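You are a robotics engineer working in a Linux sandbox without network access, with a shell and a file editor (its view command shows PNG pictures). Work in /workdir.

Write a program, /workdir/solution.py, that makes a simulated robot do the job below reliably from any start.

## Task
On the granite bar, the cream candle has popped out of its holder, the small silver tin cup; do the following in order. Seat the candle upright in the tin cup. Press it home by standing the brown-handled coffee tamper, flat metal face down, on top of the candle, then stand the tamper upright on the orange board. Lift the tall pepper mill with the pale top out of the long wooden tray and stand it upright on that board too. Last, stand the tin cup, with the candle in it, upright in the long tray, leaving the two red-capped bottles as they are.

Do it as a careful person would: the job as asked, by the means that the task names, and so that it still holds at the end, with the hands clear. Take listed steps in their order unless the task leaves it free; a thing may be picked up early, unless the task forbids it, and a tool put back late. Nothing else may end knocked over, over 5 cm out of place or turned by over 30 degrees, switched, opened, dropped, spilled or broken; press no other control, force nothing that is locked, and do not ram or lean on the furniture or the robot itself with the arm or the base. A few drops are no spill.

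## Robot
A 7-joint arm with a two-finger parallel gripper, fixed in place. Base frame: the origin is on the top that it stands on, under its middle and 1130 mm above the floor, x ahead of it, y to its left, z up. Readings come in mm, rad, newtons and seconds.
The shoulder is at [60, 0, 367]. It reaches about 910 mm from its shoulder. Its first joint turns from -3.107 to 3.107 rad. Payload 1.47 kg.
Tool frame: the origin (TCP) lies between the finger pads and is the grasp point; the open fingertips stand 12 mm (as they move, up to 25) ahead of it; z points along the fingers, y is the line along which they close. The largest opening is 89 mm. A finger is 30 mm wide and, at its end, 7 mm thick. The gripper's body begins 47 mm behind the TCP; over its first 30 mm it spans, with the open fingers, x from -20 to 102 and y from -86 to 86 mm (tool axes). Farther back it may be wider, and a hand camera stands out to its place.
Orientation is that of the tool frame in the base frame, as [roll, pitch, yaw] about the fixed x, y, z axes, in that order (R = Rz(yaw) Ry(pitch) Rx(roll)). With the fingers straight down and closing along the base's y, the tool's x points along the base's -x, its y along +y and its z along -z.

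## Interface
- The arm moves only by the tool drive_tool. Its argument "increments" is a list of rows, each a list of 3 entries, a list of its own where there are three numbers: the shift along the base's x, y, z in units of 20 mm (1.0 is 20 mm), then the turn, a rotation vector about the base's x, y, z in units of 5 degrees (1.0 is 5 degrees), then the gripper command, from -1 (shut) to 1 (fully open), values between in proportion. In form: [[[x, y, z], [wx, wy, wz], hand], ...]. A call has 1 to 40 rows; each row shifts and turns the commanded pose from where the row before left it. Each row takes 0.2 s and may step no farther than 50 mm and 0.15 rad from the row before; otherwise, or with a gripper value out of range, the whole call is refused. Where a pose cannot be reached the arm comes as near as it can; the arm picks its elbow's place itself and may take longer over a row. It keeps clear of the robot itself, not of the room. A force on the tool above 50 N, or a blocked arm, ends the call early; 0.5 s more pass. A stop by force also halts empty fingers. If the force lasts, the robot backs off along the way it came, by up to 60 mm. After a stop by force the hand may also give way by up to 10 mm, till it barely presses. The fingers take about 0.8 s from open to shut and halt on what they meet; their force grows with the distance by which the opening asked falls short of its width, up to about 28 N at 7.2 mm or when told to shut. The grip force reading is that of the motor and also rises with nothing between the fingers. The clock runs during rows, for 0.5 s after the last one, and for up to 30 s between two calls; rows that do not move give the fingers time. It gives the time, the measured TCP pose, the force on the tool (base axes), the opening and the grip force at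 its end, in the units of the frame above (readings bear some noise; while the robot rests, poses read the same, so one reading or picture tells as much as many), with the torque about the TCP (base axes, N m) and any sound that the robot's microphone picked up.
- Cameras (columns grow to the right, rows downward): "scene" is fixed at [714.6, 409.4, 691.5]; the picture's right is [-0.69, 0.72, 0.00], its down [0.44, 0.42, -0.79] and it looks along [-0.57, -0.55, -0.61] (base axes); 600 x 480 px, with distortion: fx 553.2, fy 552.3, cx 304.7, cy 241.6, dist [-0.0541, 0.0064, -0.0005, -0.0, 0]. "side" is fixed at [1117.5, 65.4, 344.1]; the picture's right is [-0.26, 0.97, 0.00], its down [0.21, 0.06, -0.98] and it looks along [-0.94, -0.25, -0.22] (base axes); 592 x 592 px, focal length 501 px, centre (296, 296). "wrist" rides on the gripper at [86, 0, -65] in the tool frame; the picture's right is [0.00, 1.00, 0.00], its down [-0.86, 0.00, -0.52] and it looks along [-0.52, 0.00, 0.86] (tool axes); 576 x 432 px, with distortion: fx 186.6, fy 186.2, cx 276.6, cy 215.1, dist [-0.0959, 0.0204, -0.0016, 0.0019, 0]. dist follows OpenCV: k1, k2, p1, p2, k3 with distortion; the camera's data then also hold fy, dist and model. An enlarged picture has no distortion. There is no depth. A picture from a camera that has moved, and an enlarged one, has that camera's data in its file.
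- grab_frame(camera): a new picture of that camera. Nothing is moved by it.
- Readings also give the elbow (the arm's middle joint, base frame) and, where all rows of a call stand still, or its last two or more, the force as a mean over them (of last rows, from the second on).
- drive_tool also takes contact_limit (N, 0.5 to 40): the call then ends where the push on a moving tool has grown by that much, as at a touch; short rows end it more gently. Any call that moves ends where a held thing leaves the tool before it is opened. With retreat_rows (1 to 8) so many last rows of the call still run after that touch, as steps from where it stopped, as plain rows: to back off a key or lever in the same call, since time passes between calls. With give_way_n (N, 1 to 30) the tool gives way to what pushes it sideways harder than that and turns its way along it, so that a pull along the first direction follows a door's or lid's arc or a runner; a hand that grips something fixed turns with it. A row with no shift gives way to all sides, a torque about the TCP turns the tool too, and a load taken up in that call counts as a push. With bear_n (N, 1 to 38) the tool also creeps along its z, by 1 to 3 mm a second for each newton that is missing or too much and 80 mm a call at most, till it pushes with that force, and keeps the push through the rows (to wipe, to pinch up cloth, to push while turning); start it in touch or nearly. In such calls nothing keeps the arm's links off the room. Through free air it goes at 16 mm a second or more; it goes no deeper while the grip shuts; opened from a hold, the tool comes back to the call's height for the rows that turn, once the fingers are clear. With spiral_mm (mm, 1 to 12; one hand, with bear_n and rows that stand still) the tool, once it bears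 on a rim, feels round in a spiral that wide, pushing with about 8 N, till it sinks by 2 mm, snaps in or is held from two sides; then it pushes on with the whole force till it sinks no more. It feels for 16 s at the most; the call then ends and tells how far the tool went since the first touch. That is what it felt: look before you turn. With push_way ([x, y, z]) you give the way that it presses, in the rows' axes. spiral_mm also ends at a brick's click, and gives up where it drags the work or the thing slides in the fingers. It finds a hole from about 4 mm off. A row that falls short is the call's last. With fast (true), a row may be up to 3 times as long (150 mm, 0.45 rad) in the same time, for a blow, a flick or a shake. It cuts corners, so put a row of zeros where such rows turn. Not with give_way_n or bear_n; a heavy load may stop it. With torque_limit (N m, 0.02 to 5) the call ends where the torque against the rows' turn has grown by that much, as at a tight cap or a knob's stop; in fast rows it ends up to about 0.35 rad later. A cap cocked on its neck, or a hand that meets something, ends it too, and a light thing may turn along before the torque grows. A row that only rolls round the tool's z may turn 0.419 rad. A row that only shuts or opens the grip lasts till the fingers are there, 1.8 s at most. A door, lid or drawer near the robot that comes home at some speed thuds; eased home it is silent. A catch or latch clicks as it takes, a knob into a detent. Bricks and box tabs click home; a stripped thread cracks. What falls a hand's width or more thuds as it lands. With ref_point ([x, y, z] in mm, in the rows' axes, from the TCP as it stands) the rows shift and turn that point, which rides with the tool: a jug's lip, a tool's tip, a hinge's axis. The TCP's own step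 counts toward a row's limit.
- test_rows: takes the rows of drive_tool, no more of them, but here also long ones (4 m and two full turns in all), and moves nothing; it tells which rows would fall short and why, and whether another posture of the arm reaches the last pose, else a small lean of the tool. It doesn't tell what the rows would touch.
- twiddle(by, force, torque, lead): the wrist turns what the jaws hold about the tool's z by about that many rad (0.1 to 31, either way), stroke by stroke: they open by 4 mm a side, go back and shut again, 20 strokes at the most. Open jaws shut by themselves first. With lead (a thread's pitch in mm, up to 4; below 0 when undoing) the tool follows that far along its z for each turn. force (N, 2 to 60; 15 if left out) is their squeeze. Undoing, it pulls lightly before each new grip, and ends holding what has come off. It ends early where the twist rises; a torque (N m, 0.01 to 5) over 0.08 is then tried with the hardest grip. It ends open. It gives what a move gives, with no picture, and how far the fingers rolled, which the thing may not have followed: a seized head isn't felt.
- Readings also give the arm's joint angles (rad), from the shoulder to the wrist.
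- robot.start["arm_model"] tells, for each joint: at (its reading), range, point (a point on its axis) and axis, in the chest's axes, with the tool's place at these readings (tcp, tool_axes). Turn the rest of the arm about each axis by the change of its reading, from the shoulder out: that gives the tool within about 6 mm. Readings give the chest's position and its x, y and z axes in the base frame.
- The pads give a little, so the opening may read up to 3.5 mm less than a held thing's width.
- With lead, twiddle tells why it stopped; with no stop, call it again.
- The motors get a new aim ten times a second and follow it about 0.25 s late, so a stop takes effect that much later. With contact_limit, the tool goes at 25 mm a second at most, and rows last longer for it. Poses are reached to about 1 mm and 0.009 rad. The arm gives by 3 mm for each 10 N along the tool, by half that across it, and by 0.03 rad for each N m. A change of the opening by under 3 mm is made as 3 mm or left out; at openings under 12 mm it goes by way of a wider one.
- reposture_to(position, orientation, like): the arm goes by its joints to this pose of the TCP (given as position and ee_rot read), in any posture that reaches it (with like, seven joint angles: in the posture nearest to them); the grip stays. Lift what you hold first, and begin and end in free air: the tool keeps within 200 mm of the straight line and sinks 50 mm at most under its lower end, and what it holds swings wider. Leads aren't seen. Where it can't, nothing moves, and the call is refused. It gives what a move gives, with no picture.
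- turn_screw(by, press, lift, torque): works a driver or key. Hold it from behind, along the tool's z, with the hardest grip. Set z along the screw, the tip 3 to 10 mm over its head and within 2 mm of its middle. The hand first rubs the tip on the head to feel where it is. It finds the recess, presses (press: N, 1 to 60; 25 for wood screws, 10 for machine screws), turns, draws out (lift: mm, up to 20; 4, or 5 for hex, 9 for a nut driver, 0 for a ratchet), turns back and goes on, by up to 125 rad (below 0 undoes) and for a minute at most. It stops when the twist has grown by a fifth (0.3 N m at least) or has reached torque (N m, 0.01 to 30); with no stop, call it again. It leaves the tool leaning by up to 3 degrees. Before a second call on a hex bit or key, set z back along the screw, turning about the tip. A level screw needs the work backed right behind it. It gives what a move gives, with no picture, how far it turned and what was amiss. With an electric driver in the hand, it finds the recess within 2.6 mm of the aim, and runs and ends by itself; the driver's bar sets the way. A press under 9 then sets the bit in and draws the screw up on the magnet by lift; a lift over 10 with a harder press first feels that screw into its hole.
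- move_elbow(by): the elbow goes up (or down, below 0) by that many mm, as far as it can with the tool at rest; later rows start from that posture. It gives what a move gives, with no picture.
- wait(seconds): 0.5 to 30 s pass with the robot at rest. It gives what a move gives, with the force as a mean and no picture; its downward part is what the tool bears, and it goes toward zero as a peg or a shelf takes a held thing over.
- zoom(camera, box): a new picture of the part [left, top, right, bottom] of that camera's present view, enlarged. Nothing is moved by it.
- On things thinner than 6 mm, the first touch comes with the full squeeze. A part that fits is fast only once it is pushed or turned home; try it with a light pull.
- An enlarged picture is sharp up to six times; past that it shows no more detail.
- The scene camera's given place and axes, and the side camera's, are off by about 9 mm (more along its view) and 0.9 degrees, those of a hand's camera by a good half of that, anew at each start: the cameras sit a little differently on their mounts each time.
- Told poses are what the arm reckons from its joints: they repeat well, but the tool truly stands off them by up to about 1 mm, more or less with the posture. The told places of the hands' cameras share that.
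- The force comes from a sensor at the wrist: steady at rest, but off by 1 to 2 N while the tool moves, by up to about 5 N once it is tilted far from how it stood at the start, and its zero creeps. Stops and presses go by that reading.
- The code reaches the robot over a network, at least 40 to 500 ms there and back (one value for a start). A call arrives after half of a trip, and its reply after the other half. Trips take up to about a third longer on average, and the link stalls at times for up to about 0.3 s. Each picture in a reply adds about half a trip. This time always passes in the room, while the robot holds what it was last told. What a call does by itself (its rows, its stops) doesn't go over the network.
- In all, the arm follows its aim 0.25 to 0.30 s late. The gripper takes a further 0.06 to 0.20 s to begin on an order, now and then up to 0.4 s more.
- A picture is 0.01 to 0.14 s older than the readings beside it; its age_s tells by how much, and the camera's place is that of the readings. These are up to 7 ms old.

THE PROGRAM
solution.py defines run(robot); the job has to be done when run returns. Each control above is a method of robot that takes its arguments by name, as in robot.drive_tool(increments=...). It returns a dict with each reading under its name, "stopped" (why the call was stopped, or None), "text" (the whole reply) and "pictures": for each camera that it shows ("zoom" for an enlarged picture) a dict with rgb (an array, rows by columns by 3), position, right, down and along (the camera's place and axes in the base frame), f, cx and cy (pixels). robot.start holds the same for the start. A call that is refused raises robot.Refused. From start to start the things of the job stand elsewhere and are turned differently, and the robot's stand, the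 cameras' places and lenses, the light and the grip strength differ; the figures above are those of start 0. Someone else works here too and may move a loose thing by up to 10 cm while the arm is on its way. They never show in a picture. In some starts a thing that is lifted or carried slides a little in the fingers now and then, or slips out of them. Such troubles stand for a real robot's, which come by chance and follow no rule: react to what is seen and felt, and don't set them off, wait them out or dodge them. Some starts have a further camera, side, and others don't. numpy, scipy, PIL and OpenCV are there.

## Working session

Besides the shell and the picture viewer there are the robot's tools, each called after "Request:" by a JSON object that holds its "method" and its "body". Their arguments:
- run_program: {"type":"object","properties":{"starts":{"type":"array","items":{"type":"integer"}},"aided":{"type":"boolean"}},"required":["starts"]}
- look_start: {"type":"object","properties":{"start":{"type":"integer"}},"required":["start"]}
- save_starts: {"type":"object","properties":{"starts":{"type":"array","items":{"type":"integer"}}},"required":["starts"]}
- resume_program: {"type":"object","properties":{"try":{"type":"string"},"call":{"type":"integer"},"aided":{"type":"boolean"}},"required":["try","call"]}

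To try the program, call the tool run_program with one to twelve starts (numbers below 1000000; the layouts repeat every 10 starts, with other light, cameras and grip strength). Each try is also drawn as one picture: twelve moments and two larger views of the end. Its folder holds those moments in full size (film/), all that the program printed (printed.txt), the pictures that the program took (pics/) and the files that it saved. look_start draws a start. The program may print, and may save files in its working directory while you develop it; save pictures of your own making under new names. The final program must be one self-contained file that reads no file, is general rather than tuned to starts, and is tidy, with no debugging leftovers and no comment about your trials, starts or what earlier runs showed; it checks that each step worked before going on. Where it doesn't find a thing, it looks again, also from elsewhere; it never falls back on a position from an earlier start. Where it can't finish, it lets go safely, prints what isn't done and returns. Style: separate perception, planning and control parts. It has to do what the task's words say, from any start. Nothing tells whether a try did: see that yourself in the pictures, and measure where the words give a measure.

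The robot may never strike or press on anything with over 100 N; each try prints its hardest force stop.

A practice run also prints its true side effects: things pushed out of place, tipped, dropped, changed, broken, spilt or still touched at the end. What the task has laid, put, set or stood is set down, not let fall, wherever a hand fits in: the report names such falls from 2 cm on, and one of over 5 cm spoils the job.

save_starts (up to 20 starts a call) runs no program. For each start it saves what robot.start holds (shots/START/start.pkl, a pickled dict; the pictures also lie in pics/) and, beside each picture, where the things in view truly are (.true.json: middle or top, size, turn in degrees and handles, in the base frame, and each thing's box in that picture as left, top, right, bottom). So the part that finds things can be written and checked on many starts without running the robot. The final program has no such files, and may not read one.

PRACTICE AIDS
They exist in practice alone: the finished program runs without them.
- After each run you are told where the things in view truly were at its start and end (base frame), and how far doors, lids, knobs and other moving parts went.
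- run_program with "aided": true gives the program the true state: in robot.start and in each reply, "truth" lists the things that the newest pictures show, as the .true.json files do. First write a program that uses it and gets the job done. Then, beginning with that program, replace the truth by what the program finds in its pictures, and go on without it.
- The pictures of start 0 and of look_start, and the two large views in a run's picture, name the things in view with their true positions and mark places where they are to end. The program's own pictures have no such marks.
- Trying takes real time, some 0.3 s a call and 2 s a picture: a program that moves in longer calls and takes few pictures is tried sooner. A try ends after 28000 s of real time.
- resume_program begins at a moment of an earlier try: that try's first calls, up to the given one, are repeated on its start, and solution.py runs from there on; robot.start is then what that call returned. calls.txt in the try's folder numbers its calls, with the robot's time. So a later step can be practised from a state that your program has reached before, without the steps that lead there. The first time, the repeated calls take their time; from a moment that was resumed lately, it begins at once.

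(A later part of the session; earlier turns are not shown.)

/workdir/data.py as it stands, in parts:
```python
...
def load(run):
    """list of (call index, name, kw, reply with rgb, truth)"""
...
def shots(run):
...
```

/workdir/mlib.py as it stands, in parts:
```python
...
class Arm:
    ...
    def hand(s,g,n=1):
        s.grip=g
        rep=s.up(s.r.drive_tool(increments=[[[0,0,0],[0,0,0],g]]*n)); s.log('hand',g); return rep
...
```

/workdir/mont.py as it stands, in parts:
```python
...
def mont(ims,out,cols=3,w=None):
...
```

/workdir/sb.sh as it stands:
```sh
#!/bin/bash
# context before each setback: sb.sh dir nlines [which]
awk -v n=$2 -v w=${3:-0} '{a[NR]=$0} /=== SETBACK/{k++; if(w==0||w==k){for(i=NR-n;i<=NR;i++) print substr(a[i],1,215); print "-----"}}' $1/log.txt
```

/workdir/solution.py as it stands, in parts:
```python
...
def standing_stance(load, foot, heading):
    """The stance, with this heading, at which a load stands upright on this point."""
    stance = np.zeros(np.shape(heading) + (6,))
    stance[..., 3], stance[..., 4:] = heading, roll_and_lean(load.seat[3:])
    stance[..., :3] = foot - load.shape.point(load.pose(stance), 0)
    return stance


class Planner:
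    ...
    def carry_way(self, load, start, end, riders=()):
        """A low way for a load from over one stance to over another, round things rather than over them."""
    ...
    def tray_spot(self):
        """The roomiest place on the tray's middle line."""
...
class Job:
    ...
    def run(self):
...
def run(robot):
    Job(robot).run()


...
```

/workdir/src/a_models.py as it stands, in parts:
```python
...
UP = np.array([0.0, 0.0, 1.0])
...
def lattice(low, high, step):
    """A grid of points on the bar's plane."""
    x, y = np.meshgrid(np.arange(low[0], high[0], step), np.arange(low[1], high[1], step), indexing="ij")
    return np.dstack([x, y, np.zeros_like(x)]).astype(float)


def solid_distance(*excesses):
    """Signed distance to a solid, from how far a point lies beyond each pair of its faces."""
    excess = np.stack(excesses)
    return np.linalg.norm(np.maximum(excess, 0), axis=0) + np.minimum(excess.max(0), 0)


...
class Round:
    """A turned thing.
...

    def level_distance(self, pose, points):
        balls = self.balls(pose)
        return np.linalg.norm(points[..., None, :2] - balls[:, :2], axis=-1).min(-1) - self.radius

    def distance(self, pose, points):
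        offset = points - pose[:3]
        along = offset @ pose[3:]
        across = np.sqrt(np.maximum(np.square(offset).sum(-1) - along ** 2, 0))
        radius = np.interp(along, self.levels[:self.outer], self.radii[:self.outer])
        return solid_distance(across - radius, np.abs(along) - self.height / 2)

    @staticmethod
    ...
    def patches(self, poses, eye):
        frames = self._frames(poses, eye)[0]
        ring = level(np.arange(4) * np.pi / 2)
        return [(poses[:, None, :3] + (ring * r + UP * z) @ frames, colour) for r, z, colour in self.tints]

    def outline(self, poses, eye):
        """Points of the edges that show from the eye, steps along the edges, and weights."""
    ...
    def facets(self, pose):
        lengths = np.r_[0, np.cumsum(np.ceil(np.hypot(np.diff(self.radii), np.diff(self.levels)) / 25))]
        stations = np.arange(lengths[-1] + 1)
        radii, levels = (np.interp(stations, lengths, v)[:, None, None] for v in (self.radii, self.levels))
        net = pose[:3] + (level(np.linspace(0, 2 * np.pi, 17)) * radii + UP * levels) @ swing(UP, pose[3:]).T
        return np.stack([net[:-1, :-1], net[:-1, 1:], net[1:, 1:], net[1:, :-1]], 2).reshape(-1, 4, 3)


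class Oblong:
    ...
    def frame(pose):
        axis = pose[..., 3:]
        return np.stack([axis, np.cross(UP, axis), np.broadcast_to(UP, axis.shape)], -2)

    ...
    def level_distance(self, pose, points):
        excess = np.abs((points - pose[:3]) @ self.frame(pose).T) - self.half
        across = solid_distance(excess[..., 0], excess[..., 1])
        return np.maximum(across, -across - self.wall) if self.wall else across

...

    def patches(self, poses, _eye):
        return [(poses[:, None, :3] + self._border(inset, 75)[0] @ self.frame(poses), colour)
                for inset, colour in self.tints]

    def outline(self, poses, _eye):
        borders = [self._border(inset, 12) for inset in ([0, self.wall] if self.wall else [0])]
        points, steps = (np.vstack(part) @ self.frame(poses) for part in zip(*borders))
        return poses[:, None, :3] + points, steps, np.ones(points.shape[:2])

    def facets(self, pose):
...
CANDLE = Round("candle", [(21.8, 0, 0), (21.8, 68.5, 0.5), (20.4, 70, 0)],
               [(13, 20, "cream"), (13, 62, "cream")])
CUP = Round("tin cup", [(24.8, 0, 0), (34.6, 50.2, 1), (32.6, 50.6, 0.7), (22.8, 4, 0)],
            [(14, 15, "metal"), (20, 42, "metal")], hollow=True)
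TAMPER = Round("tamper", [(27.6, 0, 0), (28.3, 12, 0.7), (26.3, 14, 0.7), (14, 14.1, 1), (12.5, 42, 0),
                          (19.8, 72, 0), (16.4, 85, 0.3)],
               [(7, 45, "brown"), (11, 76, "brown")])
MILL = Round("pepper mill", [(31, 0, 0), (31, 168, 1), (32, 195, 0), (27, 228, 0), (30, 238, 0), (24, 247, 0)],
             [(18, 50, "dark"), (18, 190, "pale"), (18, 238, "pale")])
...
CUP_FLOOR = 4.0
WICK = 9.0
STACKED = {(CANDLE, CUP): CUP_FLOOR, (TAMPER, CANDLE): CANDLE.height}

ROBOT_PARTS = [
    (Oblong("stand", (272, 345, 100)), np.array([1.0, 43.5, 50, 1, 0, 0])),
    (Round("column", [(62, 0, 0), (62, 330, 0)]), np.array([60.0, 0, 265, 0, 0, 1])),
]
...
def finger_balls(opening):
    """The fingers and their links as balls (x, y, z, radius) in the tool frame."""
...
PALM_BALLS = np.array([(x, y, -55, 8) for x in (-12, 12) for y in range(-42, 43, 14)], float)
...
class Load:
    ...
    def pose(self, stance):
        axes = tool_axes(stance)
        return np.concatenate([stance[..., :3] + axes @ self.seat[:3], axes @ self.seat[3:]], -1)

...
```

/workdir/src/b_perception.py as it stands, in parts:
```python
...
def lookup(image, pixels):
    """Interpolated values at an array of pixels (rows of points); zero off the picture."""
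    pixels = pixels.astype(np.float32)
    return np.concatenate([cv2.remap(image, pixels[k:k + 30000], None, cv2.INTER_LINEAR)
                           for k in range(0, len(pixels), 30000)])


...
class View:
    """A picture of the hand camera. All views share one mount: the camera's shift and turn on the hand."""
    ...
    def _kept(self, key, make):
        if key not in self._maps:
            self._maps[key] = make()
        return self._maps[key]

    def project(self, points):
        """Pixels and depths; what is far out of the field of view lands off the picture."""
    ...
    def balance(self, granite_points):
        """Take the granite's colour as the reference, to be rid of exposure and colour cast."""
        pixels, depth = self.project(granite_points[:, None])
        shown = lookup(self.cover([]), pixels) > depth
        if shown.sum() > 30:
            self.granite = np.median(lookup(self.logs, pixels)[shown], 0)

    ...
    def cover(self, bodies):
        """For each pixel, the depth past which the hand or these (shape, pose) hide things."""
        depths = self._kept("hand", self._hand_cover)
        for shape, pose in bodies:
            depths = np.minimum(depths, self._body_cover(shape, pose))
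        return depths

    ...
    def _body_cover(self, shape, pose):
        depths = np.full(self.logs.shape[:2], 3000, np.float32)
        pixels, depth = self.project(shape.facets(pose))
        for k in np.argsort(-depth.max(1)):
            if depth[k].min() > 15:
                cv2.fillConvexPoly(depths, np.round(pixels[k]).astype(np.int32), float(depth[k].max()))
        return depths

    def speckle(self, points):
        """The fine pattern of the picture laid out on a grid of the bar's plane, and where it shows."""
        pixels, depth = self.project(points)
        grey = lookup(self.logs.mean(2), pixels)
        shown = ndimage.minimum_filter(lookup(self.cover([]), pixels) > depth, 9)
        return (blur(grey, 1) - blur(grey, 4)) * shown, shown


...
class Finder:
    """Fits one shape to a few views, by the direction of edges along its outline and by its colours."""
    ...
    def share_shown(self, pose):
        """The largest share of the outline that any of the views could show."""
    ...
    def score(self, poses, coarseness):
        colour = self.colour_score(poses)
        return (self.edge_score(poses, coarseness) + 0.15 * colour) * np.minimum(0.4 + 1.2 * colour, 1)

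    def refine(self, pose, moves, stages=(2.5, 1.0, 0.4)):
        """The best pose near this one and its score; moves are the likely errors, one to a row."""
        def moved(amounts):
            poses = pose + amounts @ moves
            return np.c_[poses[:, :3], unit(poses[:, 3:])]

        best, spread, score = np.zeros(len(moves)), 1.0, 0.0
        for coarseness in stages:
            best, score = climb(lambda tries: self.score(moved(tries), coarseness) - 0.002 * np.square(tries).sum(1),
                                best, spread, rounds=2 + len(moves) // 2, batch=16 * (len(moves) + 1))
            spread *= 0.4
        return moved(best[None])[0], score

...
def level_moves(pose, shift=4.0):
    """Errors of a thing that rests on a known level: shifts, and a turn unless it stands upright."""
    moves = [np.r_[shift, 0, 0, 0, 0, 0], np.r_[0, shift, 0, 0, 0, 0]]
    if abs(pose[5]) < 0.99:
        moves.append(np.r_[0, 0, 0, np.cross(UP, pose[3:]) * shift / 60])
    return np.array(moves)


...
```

```bash
cd /workdir && awk '/=== STEP/{s++} /=== SETBACK/{k++} s>=1&&k==0' runs/007_start0/log.txt | cut -c1-170 | tail -48
```

```text
load candle same 0.86 near 0.82 [-0.81  0.45 -0.08 -0.03  0.02 -0.  ] far 0.81 [-0.93  0.52 -0.08 -0.04  0.02 -0.  ] ERR [ 0.  -0.1 -0. ]
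 #36 drive_ 5  t 103.6 [281.8, -165.0, 88.2] F [0.0, 0.2, -1.0] w 43.5 28.0 
      T candle [281.0, -164.0, 49.0] 0
 #37 drive_ 6  t 105.7 [282.4, -165.2, 135.7] F [0.0, 0.3, -1.1] w 43.5 27.0 
      T candle [281.0, -164.0, 96.0] 0
 #38 drive_ 7  t 107.9 [220.6, -172.9, 135.0] F [0.1, 0.2, -0.6] w 43.5 27.7 
      T candle [219.0, -172.0, 96.0] 0
load candle same 0.85 near 0.81 [-0.37  0.22 -0.26 -0.    0.   -0.  ] far 0.74 [-2.5   1.44 -1.08 -0.05  0.03 -0.  ] ERR [ 0.3 -0.1  0. ]
  check tin cup 0.56 1.46 0.82
 #40 drive_ 35 {'contact_limit': 4} t 113.5 [220.3, -173.0, 101.3] F [0.4, 0.1, -0.5] w 43.5 27.5 ['stopped in row 20: the force on the tool changed by as much as was ask
      T candle [219.0, -172.0, 59.0] 0
      T tin cup [219.0, -172.0, 25.0] 0
 #41 drive_ 8 {'bear_n': 8, 'push_way': [0, 0, -1], 'spiral_mm': 3} t 118.6 [220.9, -172.5, 81.1] F [-0.55, 0.41, 4.5] w 43.5 27.6 ['the tool went since the first touch: 
      T candle [219.0, -172.0, 39.0] 1
 #42 drive_ 1  t 120.1 [220.9, -172.5, 81.0] F [-0.21, 0.39, 0.24] w 63.7 0.1 
      T candle [219.0, -172.0, 39.0] 0
 #43 drive_ 9  t 122.7 [248.1, -187.6, 160.8] F [-0.2, 0.3, -0.1] w 63.7 0.1 
measure candle [ 222.73 -173.48   42.12    0.01   -0.      1.  ] 0.57 [ 223.4  -174.07   41.29   -0.08    0.06    0.99] 0.7 ERR [ 3.7 -1.5  3.1]
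measure tin cup [ 218.15 -170.52   25.3     0.      0.      1.  ] 0.5 [ 215.35 -171.19   23.02    0.07    0.01    1.  ] 0.61 ERR [-0.9  1.5  0.3]
=== STEP seat the candle in the cup
 #47 drive_ 9  t 127.1 [270.3, -200.8, 350.3] F [0.0, 0.3, -0.1] w 63.7 0.1 
 #48 drive_ 11  t 130.1 [215.0, -170.4, 219.9] F [0.3, 0.2, 0.3] w 63.7 0.2 
measure tin cup [ 217.93 -170.68   23.02    0.07    0.01    1.  ] 0.84 [ 216.23 -170.52   19.67    0.12    0.      0.99] 0.86 ERR [-1.1  1.3 -2. ]
 #51 drive_ 7  t 133.5 [215.4, -170.7, 349.8] F [0.0, 0.2, 0.0] w 63.7 0.1 
grasps [(3.3, [-75.0, 0.0, 20.0]), (3.3, [-90.0, 0.0, 20.0]), (3.4, [-60.0, 0.0, 20.0])]
 #52 test every row is in reach
 #53 move_e 0 {'by': 150} t 135.3 [215.4, -170.9, 349.7] F [0.1, 0.2, -0.1] w 63.7 0.0 ['out of reach, approached as far as the arm can: row 1']
 #54 drive_ 9  t 138.0 [234.1, -222.3, 349.9] F [0.1, 0.2, -0.1] w 63.7 0.1 
 #55 drive_ 1  t 139.2 [234.0, -222.2, 350.0] F [-0.02, 0.14, -0.11] w 71.6 0.0 
  check orange board 0.97 1.6 1.0
  check tin cup 0.68 2.59 0.89
  check candle 0.74 3.24 0.91
 #57 drive_ 10  t 142.7 [227.0, -197.3, 149.7] F [0.0, 0.1, -0.2] w 71.6 0.2 
  check tin cup 0.63 1.06 0.77
measure candle [ 221.55 -176.2    41.29   -0.08    0.06    0.99] 0.53 [ 220.52 -176.19   40.88   -0.03    0.1     0.99] 0.75 ERR [ 2.5 -4.2  2.3]
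 #60 drive_ 18 {'contact_limit': 6} t 148.3 [219.5, -174.0, 78.7] F [0.0, -0.2, -0.1] w 71.6 0.0 
 #61 drive_ 1  t 150.2 [219.8, -174.2, 78.9] F [-0.14, 0.07, 0.15] w 44.0 27.6 
placings 2.54 [-0.06  0.   25.9 ]
 #62 test every row is in reach
 #63 drive_ 7  t 152.8 [219.8, -173.9, 135.4] F [-0.2, 0.2, -1.7] w 44.0 27.5 
      T candle [219.0, -171.0, 95.0] 0
      T tin cup [219.0, -171.0, 71.0] 0
 #64 drive_ 18  t 157.2 [218.5, -170.3, 134.3] F [0.2, 0.0, -0.8] w 44.0 27.9 
      T candle [212.0, -171.0, 95.0] 6
      T tin cup [208.0, -152.0, 25.0] 0
      T candle [212.0, -171.0, 95.0] 7
load candle same 0.32 near 0.7 [-6.92  0.01 -1.26  0.07 -0.   -0.  ] far 0.53 [-27.68  -0.02 -18.7   -0.3    0.    -0.05] ERR [4.6 0.6 1.3]
  check tin cup 0.17 14.87 0.84
```

View /workdir/runs/007_start0/film.png

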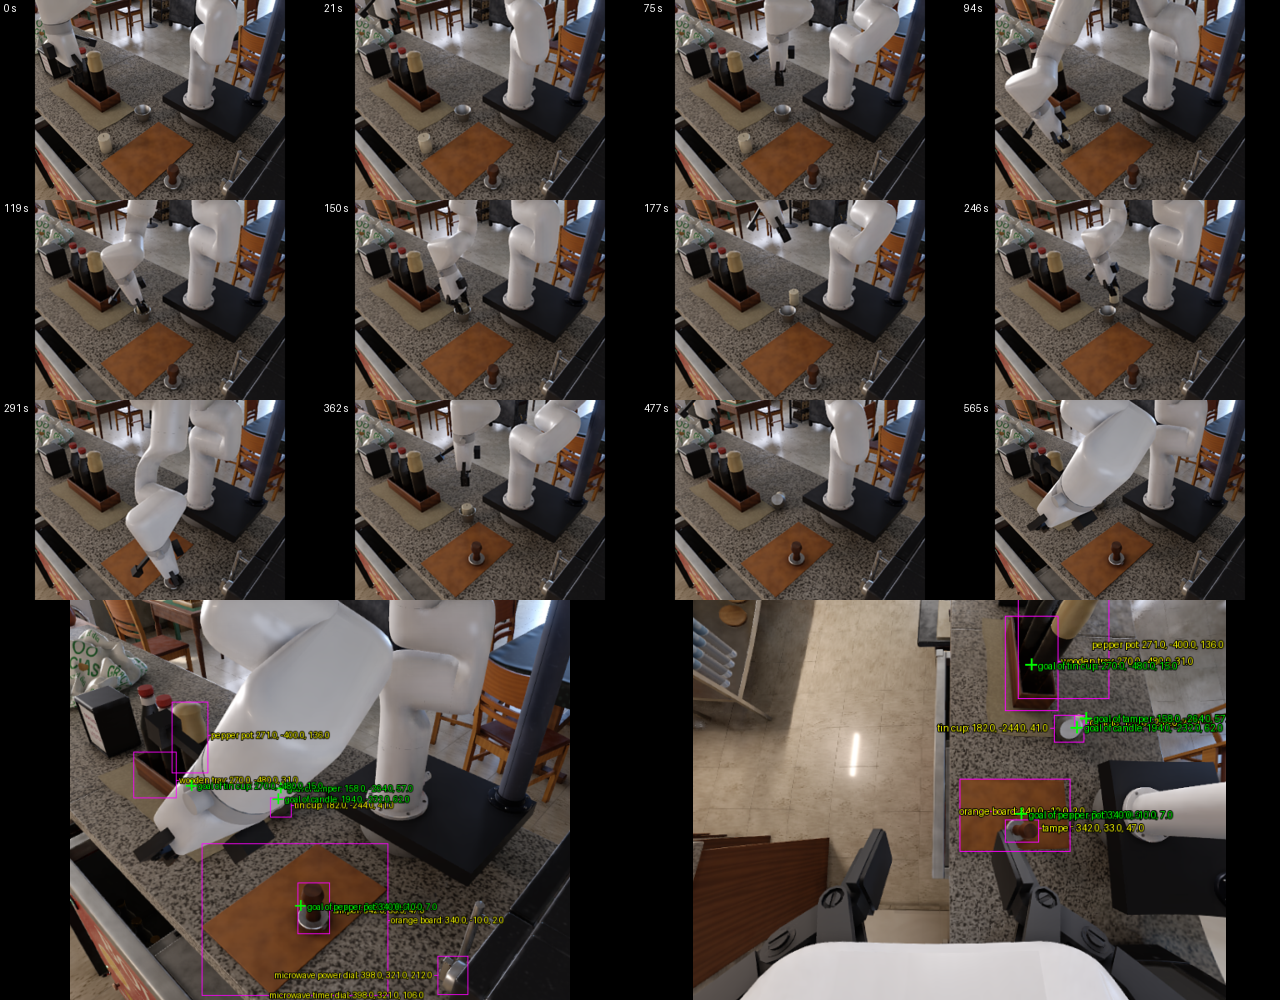

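```bash
cd /workdir && ./sb.sh runs/007_start3 14 1 | cut -c1-170; ./sb.sh runs/007_start7 8 1| cut -c1-170;  ./sb.sh runs/007_start7 7 2| cut -c1-170; ./sb.sh runs/007_start7 7 3| cut -c1-170; ./sb.sh runs/007_start7 10 4| cut -c1-170; ./sb.sh runs/007_start9 8 1| cut -c1-170; ./sb.sh runs/007_start9 8 3| cut -c1-170
```

```text
 #88 wait 0 {'seconds': 1.0} t 191.2 [155.9, -223.8, 221.6] F [0.09, 0.01, -0.02] w 59.2 0.1 
 #89 drive_ 20 {'contact_limit': 6} t 195.9 [134.6, -202.1, 141.6] F [-0.1, -0.4, 0.0] w 59.2 0.2 
 #90 drive_ 1  t 197.2 [134.5, -201.9, 141.4] F [0.0, 0.01, 0.24] w 38.8 27.8 
      T tamper [136.0, -204.0, 117.0] 1
placings 0.55 [-45.05   0.    19.82]
 #91 test every row is in reach
 #92 drive_ 5  t 199.5 [134.1, -202.0, 172.9] F [0.1, 0.2, -3.6] w 38.8 28.1 
      T tamper [136.0, -204.0, 148.0] 1
 #93 drive_ 7  t 201.6 [187.5, -169.8, 173.1] F [-0.1, -0.4, -3.3] w 38.8 27.9 
      T tamper [190.0, -171.0, 148.0] 1
load tamper same 0.62 near 0.65 [ 0.98 -0.76  0.5   0.04 -0.03 -0.  ] far 0.55 [ 5.15 -3.97 -0.12  0.19 -0.15 -0.03] ERR [-1.   0.2  0.1]
  check orange board 0.88 2.59 0.6
  check tin cup 0.66 3.09 0.73
  check candle 0.5 10.56 0.67
=== SETBACK the candle has been moved
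-----
      T candle [461.0, -186.0, 94.0] 0
      T tin cup [461.0, -186.0, 71.0] 0
 #66 drive_ 3  t 155.5 [450.3, -191.9, 132.8] F [0.5, 0.7, -1.1] w 43.2 26.8 
      T candle [451.0, -192.0, 94.0] 0
      T tin cup [451.0, -192.0, 63.0] 0
      T tin cup [451.0, -192.0, 62.0] 0
load candle same 0.77 near 0.78 [-0.2   0.2  -0.45 -0.04  0.04 -0.  ] far 0.66 [ 0.68 -0.67  3.93  0.27 -0.27 -0.07] ERR [-1.   0.3 -0.3]
  check tin cup 0.35 13.11 0.78
=== SETBACK the tin cup has been moved
-----
placings 0.9 [-29.93   0.    -0.37]
 #104 test every row is in reach
 #105 drive_ 3  t 242.6 [350.0, -141.4, 88.3] F [0.6, 0.4, -0.4] w 43.5 26.6 
      T candle [351.0, -142.0, 50.0] 1
 #106 drive_ 6  t 244.5 [389.9, -169.0, 89.7] F [0.7, 0.8, 0.9] w 43.5 20.7 
      T candle [389.0, -169.0, 39.0] 0
load candle same 0.5 near 0.57 [ 0.22 -0.08 -7.91 -0.02  0.01 -0.  ] far 0.68 [ -1.35   0.7  -12.92  -0.06   0.03  -0.  ] ERR [ 0.7  0.2 11.3]
=== SETBACK the candle slid in the fingers
-----
 #176 drive_ 11  t 383.8 [431.6, 91.5, 82.2] F [0.8, 0.6, -2.9] w 38.9 26.8 
      T tamper [431.0, 91.0, 58.0] 1
load tamper same 0.74 near 0.69 [ 1.31  0.22 -1.86  0.06  0.01 -0.  ] far 0.7 [ 2.16  0.36 -0.94  0.08  0.01 -0.01] ERR [ 0.3  0.4 -0.8]
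  check orange board 0.85 0.27 0.72
 #178 drive_ 11  t 387.8 [460.3, -26.2, 82.0] F [0.9, 0.7, -3.0] w 38.9 27.2 
      T tamper [459.0, -25.0, 53.0] 4
load tamper same 0.37 near 0.5 [ 0.15  0.08 -2.99  0.06  0.03 -0.  ] far 0.56 [ -3.26  -1.36 -21.76   0.09   0.04  -0.01] ERR [ 1.3 -1.1  4. ]
=== SETBACK the tamper slid in the fingers
-----
placings 0.44 [ 23.81   0.   -18.18]
 #181 test every row is in reach
 #182 drive_ 4  t 390.7 [459.8, -25.5, 106.3] F [1.0, 0.3, -3.1] w 38.9 26.5 
      T tamper [459.0, -24.0, 77.0] 4
 #183 drive_ 4  t 392.3 [455.4, -48.4, 103.5] F [1.1, 0.6, -3.1] w 38.9 26.7 
      T tamper [458.0, -46.0, 75.0] 9
      T tamper [458.0, -46.0, 74.0] 9
load tamper same 0.6 near 0.54 [-0.77 -0.34 -0.94  0.    0.    0.  ] far 0.54 [ 5.15  2.27  1.97  0.16  0.07 -0.02] ERR [ -0.8  -1.5 -17.3]
 #185 drive_ 14 {'contact_limit': 4} t 396.4 [455.6, -48.4, 81.8] F [0.7, 0.0, -2.8] w 38.9 26.7 
      T tamper [458.0, -46.0, 53.0] 9
=== SETBACK nothing was felt under the tamper
-----
  check tamper 0.77 0.28 0.57
 #138 drive_ 11  t 300.2 [296.2, 3.7, 114.4] F [-0.1, -0.3, 0.0] w 88.3 0.0 
  check candle 0.64 1.69 0.69
measure tin cup [279.19  -5.37  25.3    0.     0.     1.  ] 0.25 [277.69  -3.62  24.21  -0.07   0.04   1.  ] 0.45 ERR [ 5.2 -2.4  0.3]
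 #141 drive_ 18 {'contact_limit': 6} t 305.7 [272.9, -3.0, 42.9] F [-0.1, -0.2, -0.1] w 88.3 0.1 
 #142 drive_ 1  t 307.6 [273.0, -3.0, 43.2] F [0.03, -0.24, 0.09] w 68.8 27.6 
placings 1.69 [30.05  0.   23.43]
 #143 test every row is in reach
=== SETBACK there is no clear way for the tin cup
-----
load tin cup same 0.43 near 0.42 [-1.88  0.2  -1.67  0.01 -0.   -0.  ] far 0.52 [-0.92  0.07 -6.26 -0.1   0.01 -0.01] ERR [0.9 0.3 0.7]
 #211 drive_ 3  t 474.8 [374.5, -127.2, 66.8] F [-0.3, -0.1, -1.5] w 69.2 28.2 
      T candle [375.0, -127.0, 61.0] 1
      T tin cup [375.0, -128.0, 48.0] 1
 #212 drive_ 10  t 477.6 [389.3, -222.9, 65.7] F [-0.2, 0.0, -1.7] w 69.2 27.9 
      T candle [389.0, -223.0, 60.0] 3
      T tin cup [389.0, -223.0, 46.0] 3
load tin cup same 0.45 near 0.52 [-0.59 -0.11 -1.75 -0.02 -0.   -0.  ] far 0.54 [ 1.67  0.31  5.48  0.1   0.02 -0.  ] ERR [-0.9 -0.1 -5.3]
=== SETBACK the tin cup slid in the fingers
-----
```

```bash
cd /workdir && cat data.py; sed -n 1,40p t_per.py; python3 - <<'E'
import pickle
r=pickle.load(open('runs/007_start7/rec.pkl','rb'))
for k in (178,183):
    print(r[k][3]['tamper']); print(r[k][2]['moment'], r[k][2]['ft_force'])
print(r[66][3]['candle'],r[66][3]['tin cup'])
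for k in range(168,186):
    if 'moment' in r[k][2]: print(k, r[k][2]['moment'], r[k][2]['ft_force'], r[k][3]['tamper']['tilt'])
E
ls runs/007_start7/pics | head -8
```

```text
import pickle,glob,cv2,numpy as np,os
def load(run):
    """list of (call index, name, kw, reply with rgb, truth)"""
    rec=pickle.load(open(run+'/rec.pkl','rb'))
    files={c:sorted(glob.glob(f'{run}/pics/*_{c}.png'),key=lambda f:int(os.path.basename(f).split('_')[0])) for c in('wrist','zoom','scene','side')}
    out=[]
    for i,(name,kw,rep,truth) in enumerate(rec):
        if isinstance(rep,dict):
            for c,p in rep['pictures'].items():
                if files[c]:
                    p['file']=files[c].pop(0); p['rgb']=cv2.imread(p['file'])[:,:,::-1].copy()
        out.append((i,name,kw,rep,truth))
    return out
def shots(run):
    out=[];last=None
    for i,name,kw,rep,truth in load(run):
        if not isinstance(rep,dict): continue
        if 'position' in rep: last=rep
        if name in('grab_frame','zoom'):
            for c,p in rep['pictures'].items(): out.append(dict(i=i,cam=kw['camera'],kind=c,pic=p,reading=last,truth=truth))
    return out
import sys,time
exec(open('src/a_models.py').read()+open('src/b_perception.py').read())
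from data import *; from mont import mont
def mk(s,m):
    r=s['reading']; R=Rotation.from_euler('xyz',r['ee_rot']).as_matrix(); b=np.vstack([finger_balls(r['grip_width']),PALM_BALLS])
    return View(s['pic'],m,np.c_[b[:,:3]@R.T+r['position'],b[:,3]])
TN={CANDLE:'candle',CUP:'tin cup',TAMPER:'tamper',MILL:'pepper pot',BOARD:'orange board',TRAY:'wooden tray'}
if __name__=='__main__':
  ims=[]
  for run in sorted(glob.glob('runs/005*')):
    S=shots(run); m=np.zeros(6); V=[mk(s,m) for s in S]; T=S[-1]['truth']
    W=[V[0],V[2],V[4]]; t=time.time(); calibrate(W+[V[6],V[8]],m); [v.settle() for v in V]
    bar=BarMap(W); print(run,np.round(m[:3],1),round(time.time()-t,1))
    for i in range(0,14,2): V[i].balance(bar.points[bar.granite]); V[i+1].granite=V[i].granite
    known=list(ROBOT_PARTS)
    for sh in (BOARD,TRAY,*BOTTLES,MILL,CANDLE,TAMPER,CUP):
        t=time.time(); f=Finder(sh,W,[k for k in known if k[0] is not BOARD])
        if isinstance(sh,Oblong):
            P=lattice(*SURVEYED,10).reshape(-1,3); P=P[bar.inset(P)>30]+UP*(sh.height/2+(3.5 if sh is TRAY else 0))
            poses=np.vstack([np.c_[P,np.tile(level(a),(len(P),1))] for a in np.arange(24)*np.pi/24+.05])
        else:
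            P=lattice(*SURVEYED,5).reshape(-1,3); P=P[bar.inset(P)>-30]+UP*(12.5 if sh.height>200 else 0)
            poses=sh.standing(P)
            for k,p in known:
                if isinstance(k,Round): poses=poses[k.distance(p,poses[:,:3])>10]
        pose,sc=f.search(poses,level_moves); known.append((sh,pose))
        e=pose[:3]-T[TN[sh]]['centre'] if sh in TN else pose[:3]
        print('  %-13s'%sh.name,np.round(e,1),[(round(float(s),2),int(np.linalg.norm(p[:3]-pose[:3]))) for p,s in f.fits],round(time.time()-t,1),end=' ')
        i={CANDLE:7,CUP:9,TAMPER:11,MILL:13}.get(sh)
        if i:
            g=Finder(sh,[V[i]],known[:-1])
            for mv in(level_moves,free_moves):
                p,s=g.refine(pose,mv(pose)); print('|',np.round(p[:3]-T[TN[sh]]['centre'],1),round(np.degrees(tilt(p)),1),round(s,2),end=' ')
        print()
    bar.find_fixtures(W,[k for k in known if k[0] is not BOARD])
    o=lookup(S[2]['pic']['rgb'],V[2].project(lattice(*SURVEYED,2))[0])[:,:,::-1].copy()
    for mask,c in((bar.granite,(0,255,0)),(bar._inset>0,(255,255,0)),(bar.fixtures,(0,0,255))):
        cs,_=cv2.findContours(mask.astype(np.uint8),cv2.RETR_LIST,cv2.CHAIN_APPROX_NONE); cv2.drawContours(o,[c_*3 for c_ in cs],-1,c,1)
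    ims.append(o)
  mont(ims,'tmp/a.png',2)
{'name': 'tamper', 'centre': [459.0, -25.0, 53.0], 'size': [57.0, 57.0, 85.0], 'yaw': 52.0, 'tilt': 4, 'foot_top_z': [8.0, 98.0]}
[-0.1, 0.15, -0.01] [0.9, 0.7, -3.0]
{'name': 'tamper', 'centre': [458.0, -46.0, 75.0], 'size': [57.0, 57.0, 85.0], 'yaw': 52.0, 'tilt': 9, 'foot_top_z': [28.0, 121.0]}
[-0.09, 0.18, 0.0] [1.1, 0.6, -3.1]
{'name': 'candle', 'centre': [451.0, -192.0, 94.0], 'size': [44.0, 44.0, 70.0], 'yaw': 90.0, 'tilt': 0, 'foot_top_z': [59.0, 129.0]} {'name': 'tin cup', 'centre': [451.0, -192.0, 63.0], 'size': [70.0, 67.0, 51.0], 'yaw': -41.0, 'tilt': 0, 'foot_top_z': [37.0, 88.0]}
170 [-0.06, 0.13, 0.0] [0.8, 0.4, 0.4] 0
171 [-0.09, 0.08, 0.03] [1.1, 1.1, 0.3] 0
173 [-0.08, 0.17, -0.01] [1.1, 0.6, -2.9] 0
174 [-0.09, 0.09, -0.02] [0.6, 0.7, -3.1] 0
176 [-0.08, 0.14, -0.02] [0.8, 0.6, -2.9] 1
178 [-0.1, 0.15, -0.01] [0.9, 0.7, -3.0] 4
182 [-0.04, 0.15, 0.0] [1.0, 0.3, -3.1] 4
183 [-0.09, 0.18, 0.0] [1.1, 0.6, -3.1] 9
185 [-0.03, 0.12, 0.01] [0.7, 0.0, -2.8] 9
000_scene.json
000_scene.png
000_side.json
000_side.png
000_wrist.json
000_wrist.png
006_wrist.json
006_wrist.png
```

```bash
cd /workdir && cat > viz.py <<'E'
import sys,re
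exec(open('src/a_models.py').read()+open('src/b_perception.py').read())
from data import *; from mont import mont
np.set_printoptions(suppress=True,linewidth=200)
TN={CANDLE:'candle',CUP:'tin cup',TAMPER:'tamper',MILL:'pepper pot'}
def mount_of(run):
    l=[l for l in open(run+'/log.txt') if l.startswith('mount')][0]
    v=np.array([float(x) for x in re.findall(r'-?\d+\.\d*',l)]); v[3:]=np.radians(v[3:]); return v
def mk(s,m):
    r=s['reading']; R=Rotation.from_euler('xyz',r['ee_rot']).as_matrix(); b=np.vstack([finger_balls(r['grip_width']),PALM_BALLS])
    return View(s['pic'],m,np.c_[b[:,:3]@R.T+r['position'],b[:,3]])
def tpose(s,sh): return np.r_[s['truth'][TN[sh]]['centre'],UP]
def overlay(s,m,shapes,size=420,poses=None):
    v=mk(s,m); poses=poses or [tpose(s,sh) for sh in shapes]
    P=np.vstack([v.project(sh.facets(p).reshape(-1,3))[0] for sh,p in zip(shapes,poses)])
    c=(P.min(0)+P.max(0))/2; h=(P.max(0)-P.min(0)).max()*0.68; k=size/2/h
    M=np.array([[k,0,size/2-k*c[0]],[0,k,size/2-k*c[1]]])
    im=cv2.warpAffine(s['pic']['rgb'][:,:,::-1].copy(),M,(size,size),flags=cv2.INTER_CUBIC)
    for sh,p in zip(shapes,poses):
        cov=v.cover([(a,b) for a,b in zip(shapes,poses) if a is not sh])
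        pts,_,w=sh.outline(p[None],v.eye); px,d=v.project(pts); ok=(lookup(cov,px)>d)[0]
        for q,ww,o in zip(px[0],w[0],ok):
            if ww>0: cv2.circle(im,tuple(np.round((M[:,:2]@q+M[:,2])*8).astype(int)),10,(0,255,0) if o else (0,0,255),-1,cv2.LINE_AA,3)
    cv2.putText(im,'#%d'%s['i'],(4,16),0,.55,(255,255,0),2)
    return im
if __name__=='__main__':
    ims=[]; L={'c':CANDLE,'u':CUP,'t':TAMPER,'m':MILL}; cache={}
    for a in sys.argv[1:]:
        if '/' in a: run=a; S={s['i']:s for s in shots(run)}; m=mount_of(run); continue
        i,sh=re.match(r'(\d+)(\w+)',a).groups(); ims.append(overlay(S[int(i)],m,[L[x] for x in sh],330))
    mont(ims,'tmp/a.png',4)
E
python3 viz.py runs/007_start0 44cu 45cu 46cu 130t runs/007_start7 177t 179t 107c runs/007_start9 139cu 140cu 210cu 213cu runs/007_start3 94cut
```

```text
(no output)
```

View /workdir/tmp/a.png

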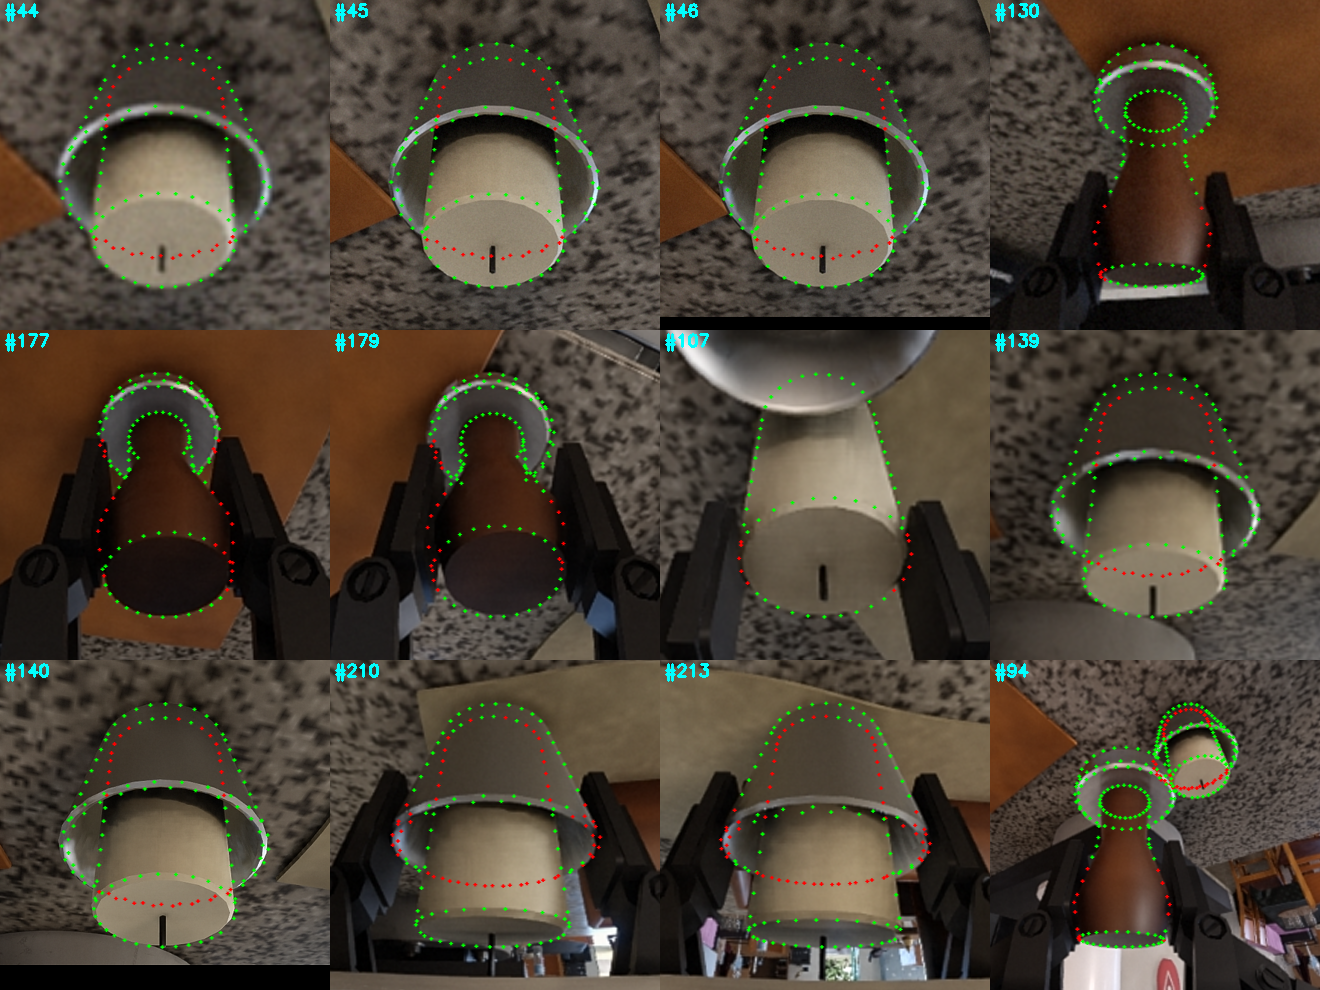

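```bash
cd /workdir && cat > replay.py <<'E'
"""replay(run, upto) -> namespace, job : re-runs the run's own solution.py on recorded replies until call `upto`"""
import os,sys,numpy as np
from data import load
class Stop(BaseException): pass
def replay(run,upto,src=None):
    rec=load(run); code=open(src or run+'/solution.py').read()
    class R:
        class Refused(Exception): pass
        start=rec[0][3]; n=0
        def __getattr__(s,name):
            def call(**kw):
                R.n+=1
                if R.n>upto or R.n>=len(rec): raise Stop()
                assert rec[R.n][1]==name,(R.n,rec[R.n][1],name)
                if isinstance(rec[R.n][3],str): raise R.Refused(rec[R.n][3])
                return rec[R.n][3]
            return call
    cwd=os.getcwd(); os.makedirs('tmp/rp',exist_ok=True); os.chdir('tmp/rp')
    import types; mod=types.ModuleType('sol'); sys.modules['sol']=mod; ns=mod.__dict__; exec(compile(code,'sol','exec'),ns)
    ns['SPY']=ns['_Spy'](R()); job=ns['Job'](ns['SPY'])
    try: job.run()
    except Stop: pass
    os.chdir(cwd); return ns,job
E
cat > tmp/d.py <<'E'
import sys; sys.path.insert(0,'.')
from replay import *
ns,job=replay('runs/007_start9',142); globals().update(ns)
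pl=job.planner; load=job.hand.load; goal=pl.tray_spot(); print(goal, job.arm.aim, {s.name:p.round() for s,p in job.scene.poses.items()})
end=standing_stance(load,goal,np.radians(30.05))
oc=pl.cramp; last=[]
def cr(st,o,w): c=oc(st,o,w); last[:]=[st,c]; return c
pl.cramp=cr
try: pl.carry_way(load,job.arm.aim,end,[CANDLE])
except Exception as e: print(e)
print(np.c_[last[0],last[1]].round(1))
E
time python3 tmp/d.py; nproc
```

```text
[ 273.7856739  -244.60851599   12.5       ] [273.58991518  -3.1732163   42.8869298    0.2626921   -0.00055016   0.3483222 ] {'orange board': array([284., 198.,   2.,   1.,   0.,   0.]), 'long tray': array([ 274., -331.,   31.,   -0.,    1.,    0.]), 'bottle': array([ 272., -424.,  130.,    0.,    0.,    1.]), 'pepper mill': array([276., 186., 128.,   0.,  -0.,   1.]), 'tin cup': array([278.,  -4.,  24.,  -0.,   0.,   1.]), 'candle': array([274.,  -2.,  39.,   0.,   0.,   1.]), 'tamper': array([359., 263.,  46.,  -0.,  -0.,   1.])}
there is no clear way for the tin cup
[[  273.6    -3.2    59.8     0.3    -0.      0.3     0. ]
 [  273.8    -6.2    59.7     0.3    -0.      0.3     0. ]
 [  274.     -9.2    59.7     0.3    -0.      0.4     0. ]
 [  274.3   -12.1    59.7     0.3    -0.      0.4     0. ]
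 [  274.5   -15.1    59.7     0.3    -0.      0.4     0. ]
 [  274.7   -18.1    59.7     0.3    -0.      0.4     0. ]
 [  274.9   -21.1    59.7     0.3    -0.      0.4     0. ]
 [  275.2   -24.1    59.6     0.3    -0.      0.4     0. ]
 [  275.4   -27.1    59.6     0.3    -0.      0.4     0. ]
 [  275.6   -30.1    59.6     0.3    -0.      0.4     0. ]
 [  275.8   -33.1    59.6     0.4    -0.      0.4     0. ]
 [  276.1   -36.1    59.6     0.4    -0.      0.4     0. ]
 [  276.3   -39.1    59.6     0.4    -0.      0.4     0. ]
 [  276.5   -42.1    59.5     0.4    -0.      0.4     0. ]
 [  276.7   -45.1    59.5     0.4    -0.      0.4     0. ]
 [  277.    -48.     59.5     0.4    -0.      0.4     0. ]
 [  277.2   -51.     59.5     0.4    -0.      0.4     0. ]
 [  277.4   -54.     59.5     0.4    -0.      0.4     0. ]
 [  277.6   -57.     59.5     0.4    -0.      0.4     0. ]
 [  277.9   -60.     59.4     0.4    -0.      0.4     0. ]
 [  278.1   -63.     59.4     0.4    -0.      0.4     0.1]
 [  278.3   -66.     59.4     0.4    -0.      0.4     0.1]
 [  278.5   -69.     59.4     0.5    -0.      0.4     0.1]
 [  278.8   -72.     59.4     0.5    -0.      0.4     0.1]
 [  279.    -75.     59.4     0.5    -0.      0.4     0.1]
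 [  278.8   -77.6    59.3     0.5    -0.      0.4     0.1]
 [  278.6   -80.1    59.3     0.5    -0.      0.4     0.1]
 [  278.5   -82.7    59.3     0.5    -0.      0.4     0.1]
 [  278.3   -85.3    59.3     0.5    -0.      0.4     0.1]
 [  278.1   -87.9    59.3     0.5    -0.      0.4     0.1]
 [  277.9   -90.5    59.3     0.6    -0.      0.4     0.1]
 [  277.7   -93.1    59.2     0.6    -0.      0.4     0.1]
 [  277.6   -95.7    59.2     0.6    -0.      0.4     0.1]
 [  277.4   -98.3    59.2     0.6    -0.      0.4     0.1]
 [  277.2  -100.9    59.2     0.6    -0.      0.4     0.1]
 [  277.   -103.5    59.2     0.6    -0.      0.4     0.1]
 [  276.8  -106.     59.2     0.6    -0.      0.4     0.1]
 [  276.7  -108.6    59.1     0.7    -0.      0.4     0.1]
 [  276.5  -111.2    59.1     0.7    -0.      0.4     0.1]
 [  276.3  -113.8    59.1     0.7    -0.      0.4     0.1]
 [  276.1  -116.4    59.1     0.7    -0.      0.4     0.1]
 [  275.9  -119.     59.1     0.7    -0.      0.4     0.1]
 [  275.8  -121.6    59.1     0.7    -0.      0.4     0.2]
 [  275.6  -124.2    59.      0.7    -0.      0.4     0.2]
 [  275.4  -126.8    59.      0.7    -0.      0.4     0.2]
 [  275.2  -129.3    59.      0.8    -0.      0.4     0.3]
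 [  275.   -131.9    59.      0.8    -0.      0.4     0.5]
 [  274.9  -134.5    59.      0.8    -0.      0.4     0.9]
 [  274.7  -137.1    59.      0.8    -0.      0.4     1.5]
 [  274.5  -141.7    58.9     0.8    -0.      0.4 50003.7]
 [  274.4  -146.2   113.4     0.8    -0.      0.4     0.4]
 [  274.2  -150.8   113.4     0.8    -0.      0.4     0.3]
 [  274.1  -155.3   113.4     0.8    -0.      0.4     0.2]
 [  273.9  -159.8   113.4     0.7    -0.      0.4     0.2]
 [  273.8  -164.4   113.3     0.7    -0.      0.4     0.2]
 [  273.6  -168.9   113.3     0.7    -0.      0.4     0.2]
 [  273.5  -173.5   113.3     0.7    -0.      0.4     0.2]
 [  273.3  -178.    113.3     0.7    -0.      0.4     0.2]
 [  273.2  -182.6   113.3     0.7    -0.      0.4     0.2]
 [  273.   -187.1   113.3     0.7    -0.      0.4     0.2]
 [  272.9  -191.7   113.2     0.7    -0.      0.4     0.2]
 [  272.7  -196.2   113.2     0.7    -0.      0.4     0.2]
 [  272.6  -200.8   113.2     0.6    -0.      0.4     0.2]
 [  272.4  -205.3   113.2     0.6    -0.      0.4     0.2]
 [  272.2  -209.8   113.2     0.6    -0.      0.4     0.2]
 [  272.1  -214.4   113.2     0.6    -0.      0.4     0.2]
 [  271.9  -218.9   113.1     0.6    -0.      0.4     0.2]
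 [  271.8  -223.5   113.1     0.6    -0.      0.4     0.2]
 [  271.6  -228.    113.1     0.6    -0.      0.4     0.2]
 [  271.5  -232.6    67.1     0.6    -0.      0.4     1.8]
 [  271.3  -237.1    67.1     0.5    -0.      0.4     0.8]
 [  271.2  -241.7    67.      0.5    -0.      0.4     0.4]
 [  271.   -246.2    67.      0.5     0.      0.4     0.3]]
2
real	0m41.557s
user	0m42.198s
sys	0m0.959s
```

```bash
cd /workdir && python3 - <<'E'
def sub(p,old,new,end=None):
    s=open(p).read()
    if end: old=s[s.index(old):s.index(end,s.index(old))]
    assert old in s,old
    open(p,'w').write(s.replace(old,new))
A,B,C,D,E_,F=['src/'+n+'.py' for n in 'a_models b_perception c_eyes d_planning e_control f_job'.split()]
sub(A,"STACKED = {(CANDLE, CUP): CUP_FLOOR, (TAMPER, CANDLE): CANDLE.height}\n","")
sub(A,'TAMPER = Round("tamper"','''FILLED_CUP = Round("cup with the candle", [(24.8, 0, 0), (34.6, 50.2, 1), (32.6, 50.6, 0.7), (21.8, 50.7, 0),
                                           (21.8, 72.5, 0.5), (20.4, 74, 0)], [(12, 60, "cream"), (12, 72, "cream")])
TAMPER = Round("tamper"''')
sub(A,"np.hypot(np.diff(self.radii), np.diff(self.levels)) / 25))]","np.hypot(np.diff(self.radii), np.diff(self.levels)) * 6 / self.size))]")
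sub(A,"    def level_distance(self, pose, points):\n        excess",'''    def level_distance(self, pose, points):
        excess = np.abs((points - pose[:3]) @ self.frame(pose).T) - self.half
        return solid_distance(excess[..., 0], excess[..., 1])

    def distance(self, pose, points):
        across = self.level_distance(pose, points)
        if self.wall:
            across = np.maximum(across, -across - self.wall)
        return solid_distance(across, np.abs(points[..., 2] - pose[2]) - self.half[2])

''',"    def patches(self, poses, _eye)")
sub(B,"            depths = np.minimum(depths, self._body_cover(shape, pose))","            depths = np.minimum(depths, self._kept((shape, *pose), lambda: self._body_cover(shape, pose)))")
sub(B,"        for k in np.argsort(-depth.max(1)):",'''        corners, middles = np.round(pixels).astype(np.int32), depth.mean(1)
        for k in np.argsort(-middles):
            if depth[k].min() > 15:
                cv2.fillConvexPoly(depths, corners[k], middles[k] - 2)
        return depths

''',"    def speckle")
sub(B,"0.002 * np.square(tries)","0.004 * np.square(tries)")
E
cat > tmp/d.py <<'E'
import sys; sys.path.insert(0,'.')
from viz import *
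TN[FILLED_CUP]='tin cup'
def truth_poses(s):
    T=s['truth']; P={}
    for sh in (CANDLE,CUP,TAMPER,MILL):
        if TN[sh] in T:
            if T[TN[sh]]['tilt']>4: return None
            P[sh]=tpose(s,sh)
    if CUP in P and CANDLE in P and np.linalg.norm(P[CANDLE][:3]-P[CUP][:3]-[0,0,14])<4:
        P[FILLED_CUP]=P.pop(CUP)+[0,0,12,0,0,0]; del P[CANDLE]
    return P
res={}
for run in sorted(glob.glob('runs/007*')):
    m=mount_of(run); gr=None
    G=lattice((180,-250),(480,300),10).reshape(-1,3)
    for s in shots(run):
        v=mk(s,m); P=truth_poses(s)
        b=s['truth'].get('orange board')
        if s['kind']=='wrist':
            g=G if not b else G[np.linalg.norm(G[:,:2]-b['centre'][:2],axis=1)>170]
            v.balance(g); gr=v.granite
        else: v.granite=gr
        if not P or s['reading']['position'][2]>340: continue
        for sh,p in P.items():
            f=Finder(sh,[v],ROBOT_PARTS+[x for x in P.items() if x[0] is not sh])
            held=s['reading']['gripper_force']>10 and np.linalg.norm(p[:2]-s['reading']['position'][:2])<15 and p[2]+sh.height/2>s['reading']['position'][2]-20
            if held:
                d=np.arange(-12,25.1,.5); sc=f.score(p+d[:,None]*[0,0,-1,0,0,0],1.0)
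                res.setdefault((sh.name,'held'),[]).append((sc.max(),abs(d[sc.argmax()]),run[-2:],s['i']))
            elif np.linalg.norm((p[:3]-v.eye)[:2])<1.3*(v.eye[2]-p[2]) and f.share_shown(p)>0.55:
                q,sc=f.refine(p+[1.5,-1.5,0,0,0,0],level_moves(p,3))
                res.setdefault((sh.name,s['kind']),[]).append((sc,np.linalg.norm(q-p),run[-2:],s['i']))
for k,r in sorted(res.items()):
    a=np.array([x[:2] for x in r]); print(k,len(r),'score',np.percentile(a[:,0],[0,10,50]).round(2),'err',np.percentile(a[:,1],[50,90,100]).round(1),min(r)[2:],max(r,key=lambda x:x[1])[2:])
E
time python3 tmp/d.py
```

```text
('candle', 'held') 23 score [0.58 0.63 0.8 ] err [ 0.5  4.4 24.5] ('t7', 107) ('t7', 108)
('candle', 'wrist') 20 score [0.59 0.66 0.86] err [0.9 1.6 2.7] ('t3', 79) ('t3', 79)
('candle', 'zoom') 9 score [0.67 0.73 0.87] err [0.7 1.  1.2] ('t3', 49) ('t7', 101)
('cup with the candle', 'held') 12 score [0.2  0.22 0.33] err [1.8 5.4 9.5] ('t9', 181) ('t3', 134)
('cup with the candle', 'wrist') 29 score [0.19 0.56 0.72] err [0.9 2.3 8.5] ('t9', 81) ('t9', 81)
('cup with the candle', 'zoom') 23 score [0.27 0.76 0.82] err [0.7 1.  1.3] ('t3', 87) ('t9', 46)
('pepper mill', 'held') 5 score [0.42 0.44 0.47] err [ 4.5 10.4 12. ] ('t9', 125) ('t9', 127)
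('pepper mill', 'wrist') 2 score [0.74 0.75 0.77] err [0.6 0.7 0.8] ('t9', 131) ('t9', 108)
('pepper mill', 'zoom') 2 score [0.69 0.7  0.74] err [1.1 1.6 1.8] ('t9', 109) ('t9', 109)
('tamper', 'held') 25 score [0.27 0.6  0.67] err [0.5 1.5 3.5] ('t9', 96) ('t7', 175)
('tamper', 'wrist') 13 score [0.68 0.7  0.77] err [0.7 1.4 2.2] ('t0', 123) ('t9', 125)
('tamper', 'zoom') 5 score [0.71 0.72 0.78] err [0.5 0.6 0.6] ('t0', 124) ('t9', 132)
('tin cup', 'wrist') 34 score [0.24 0.41 0.75] err [0.7 2.8 5.2] ('t3', 75) ('t3', 75)
('tin cup', 'zoom') 9 score [0.26 0.31 0.87] err [0.9 1.4 2.4] ('t3', 49) ('t3', 50)
real	0m15.848s
user	0m15.748s
sys	0m0.272s
```

```bash
cd /workdir && python3 viz.py runs/007_start7 108c runs/007_start9 181cu 81cut 46cu 125m 127m 96t 109m runs/007_start3 134cu 87cut 75cu 49cu; grep -E "^ #4[0-9] |T candle" runs/007_start3/log.txt | sed -n 8,20p | cut -c1-260
```

```text
      T candle [194.0, -184.0, 96.0] 0
 #42 drive_ 7  t 109.5 [132.8, -200.3, 133.0] F [0.4, 0.1, -0.8] w 43.5 27.3 
      T candle [132.0, -200.0, 95.0] 0
 #44 drive_ 35 {'contact_limit': 4} t 115.0 [133.1, -200.9, 97.2] F [0.3, 0.0, -0.6] w 43.5 27.6 ['stopped in row 21: the force on the tool changed by as much as was asked; the commanded pose now lies on the r']
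      T candle [133.0, -201.0, 60.0] 0
 #45 drive_ 8 {'bear_n': 8, 'push_way': [0, 0, -1], 'spiral_mm': 3} t 121.0 [135.9, -201.5, 88.6] F [-0.35, 0.9, 4.95] w 43.5 27.5 ['the tool went since the first touch: [3.1, -0.8, -8.5]', 'stopped in row 8: it sank and bears again, or is held from two sides;
      T candle [136.0, -201.0, 51.0] 0
 #46 drive_ 1  t 122.3 [135.9, -201.4, 88.5] F [-0.11, 0.06, 0.06] w 63.5 0.1 
 #47 drive_ 9  t 125.0 [150.9, -227.0, 168.2] F [0.1, -0.2, -0.2] w 63.5 0.1 
      T candle [136.0, -201.0, 51.0] 1
      T candle [136.0, -201.0, 39.0] 1
      T candle [136.0, -202.0, 39.0] 1
      T candle [136.0, -201.0, 111.0] 1
```

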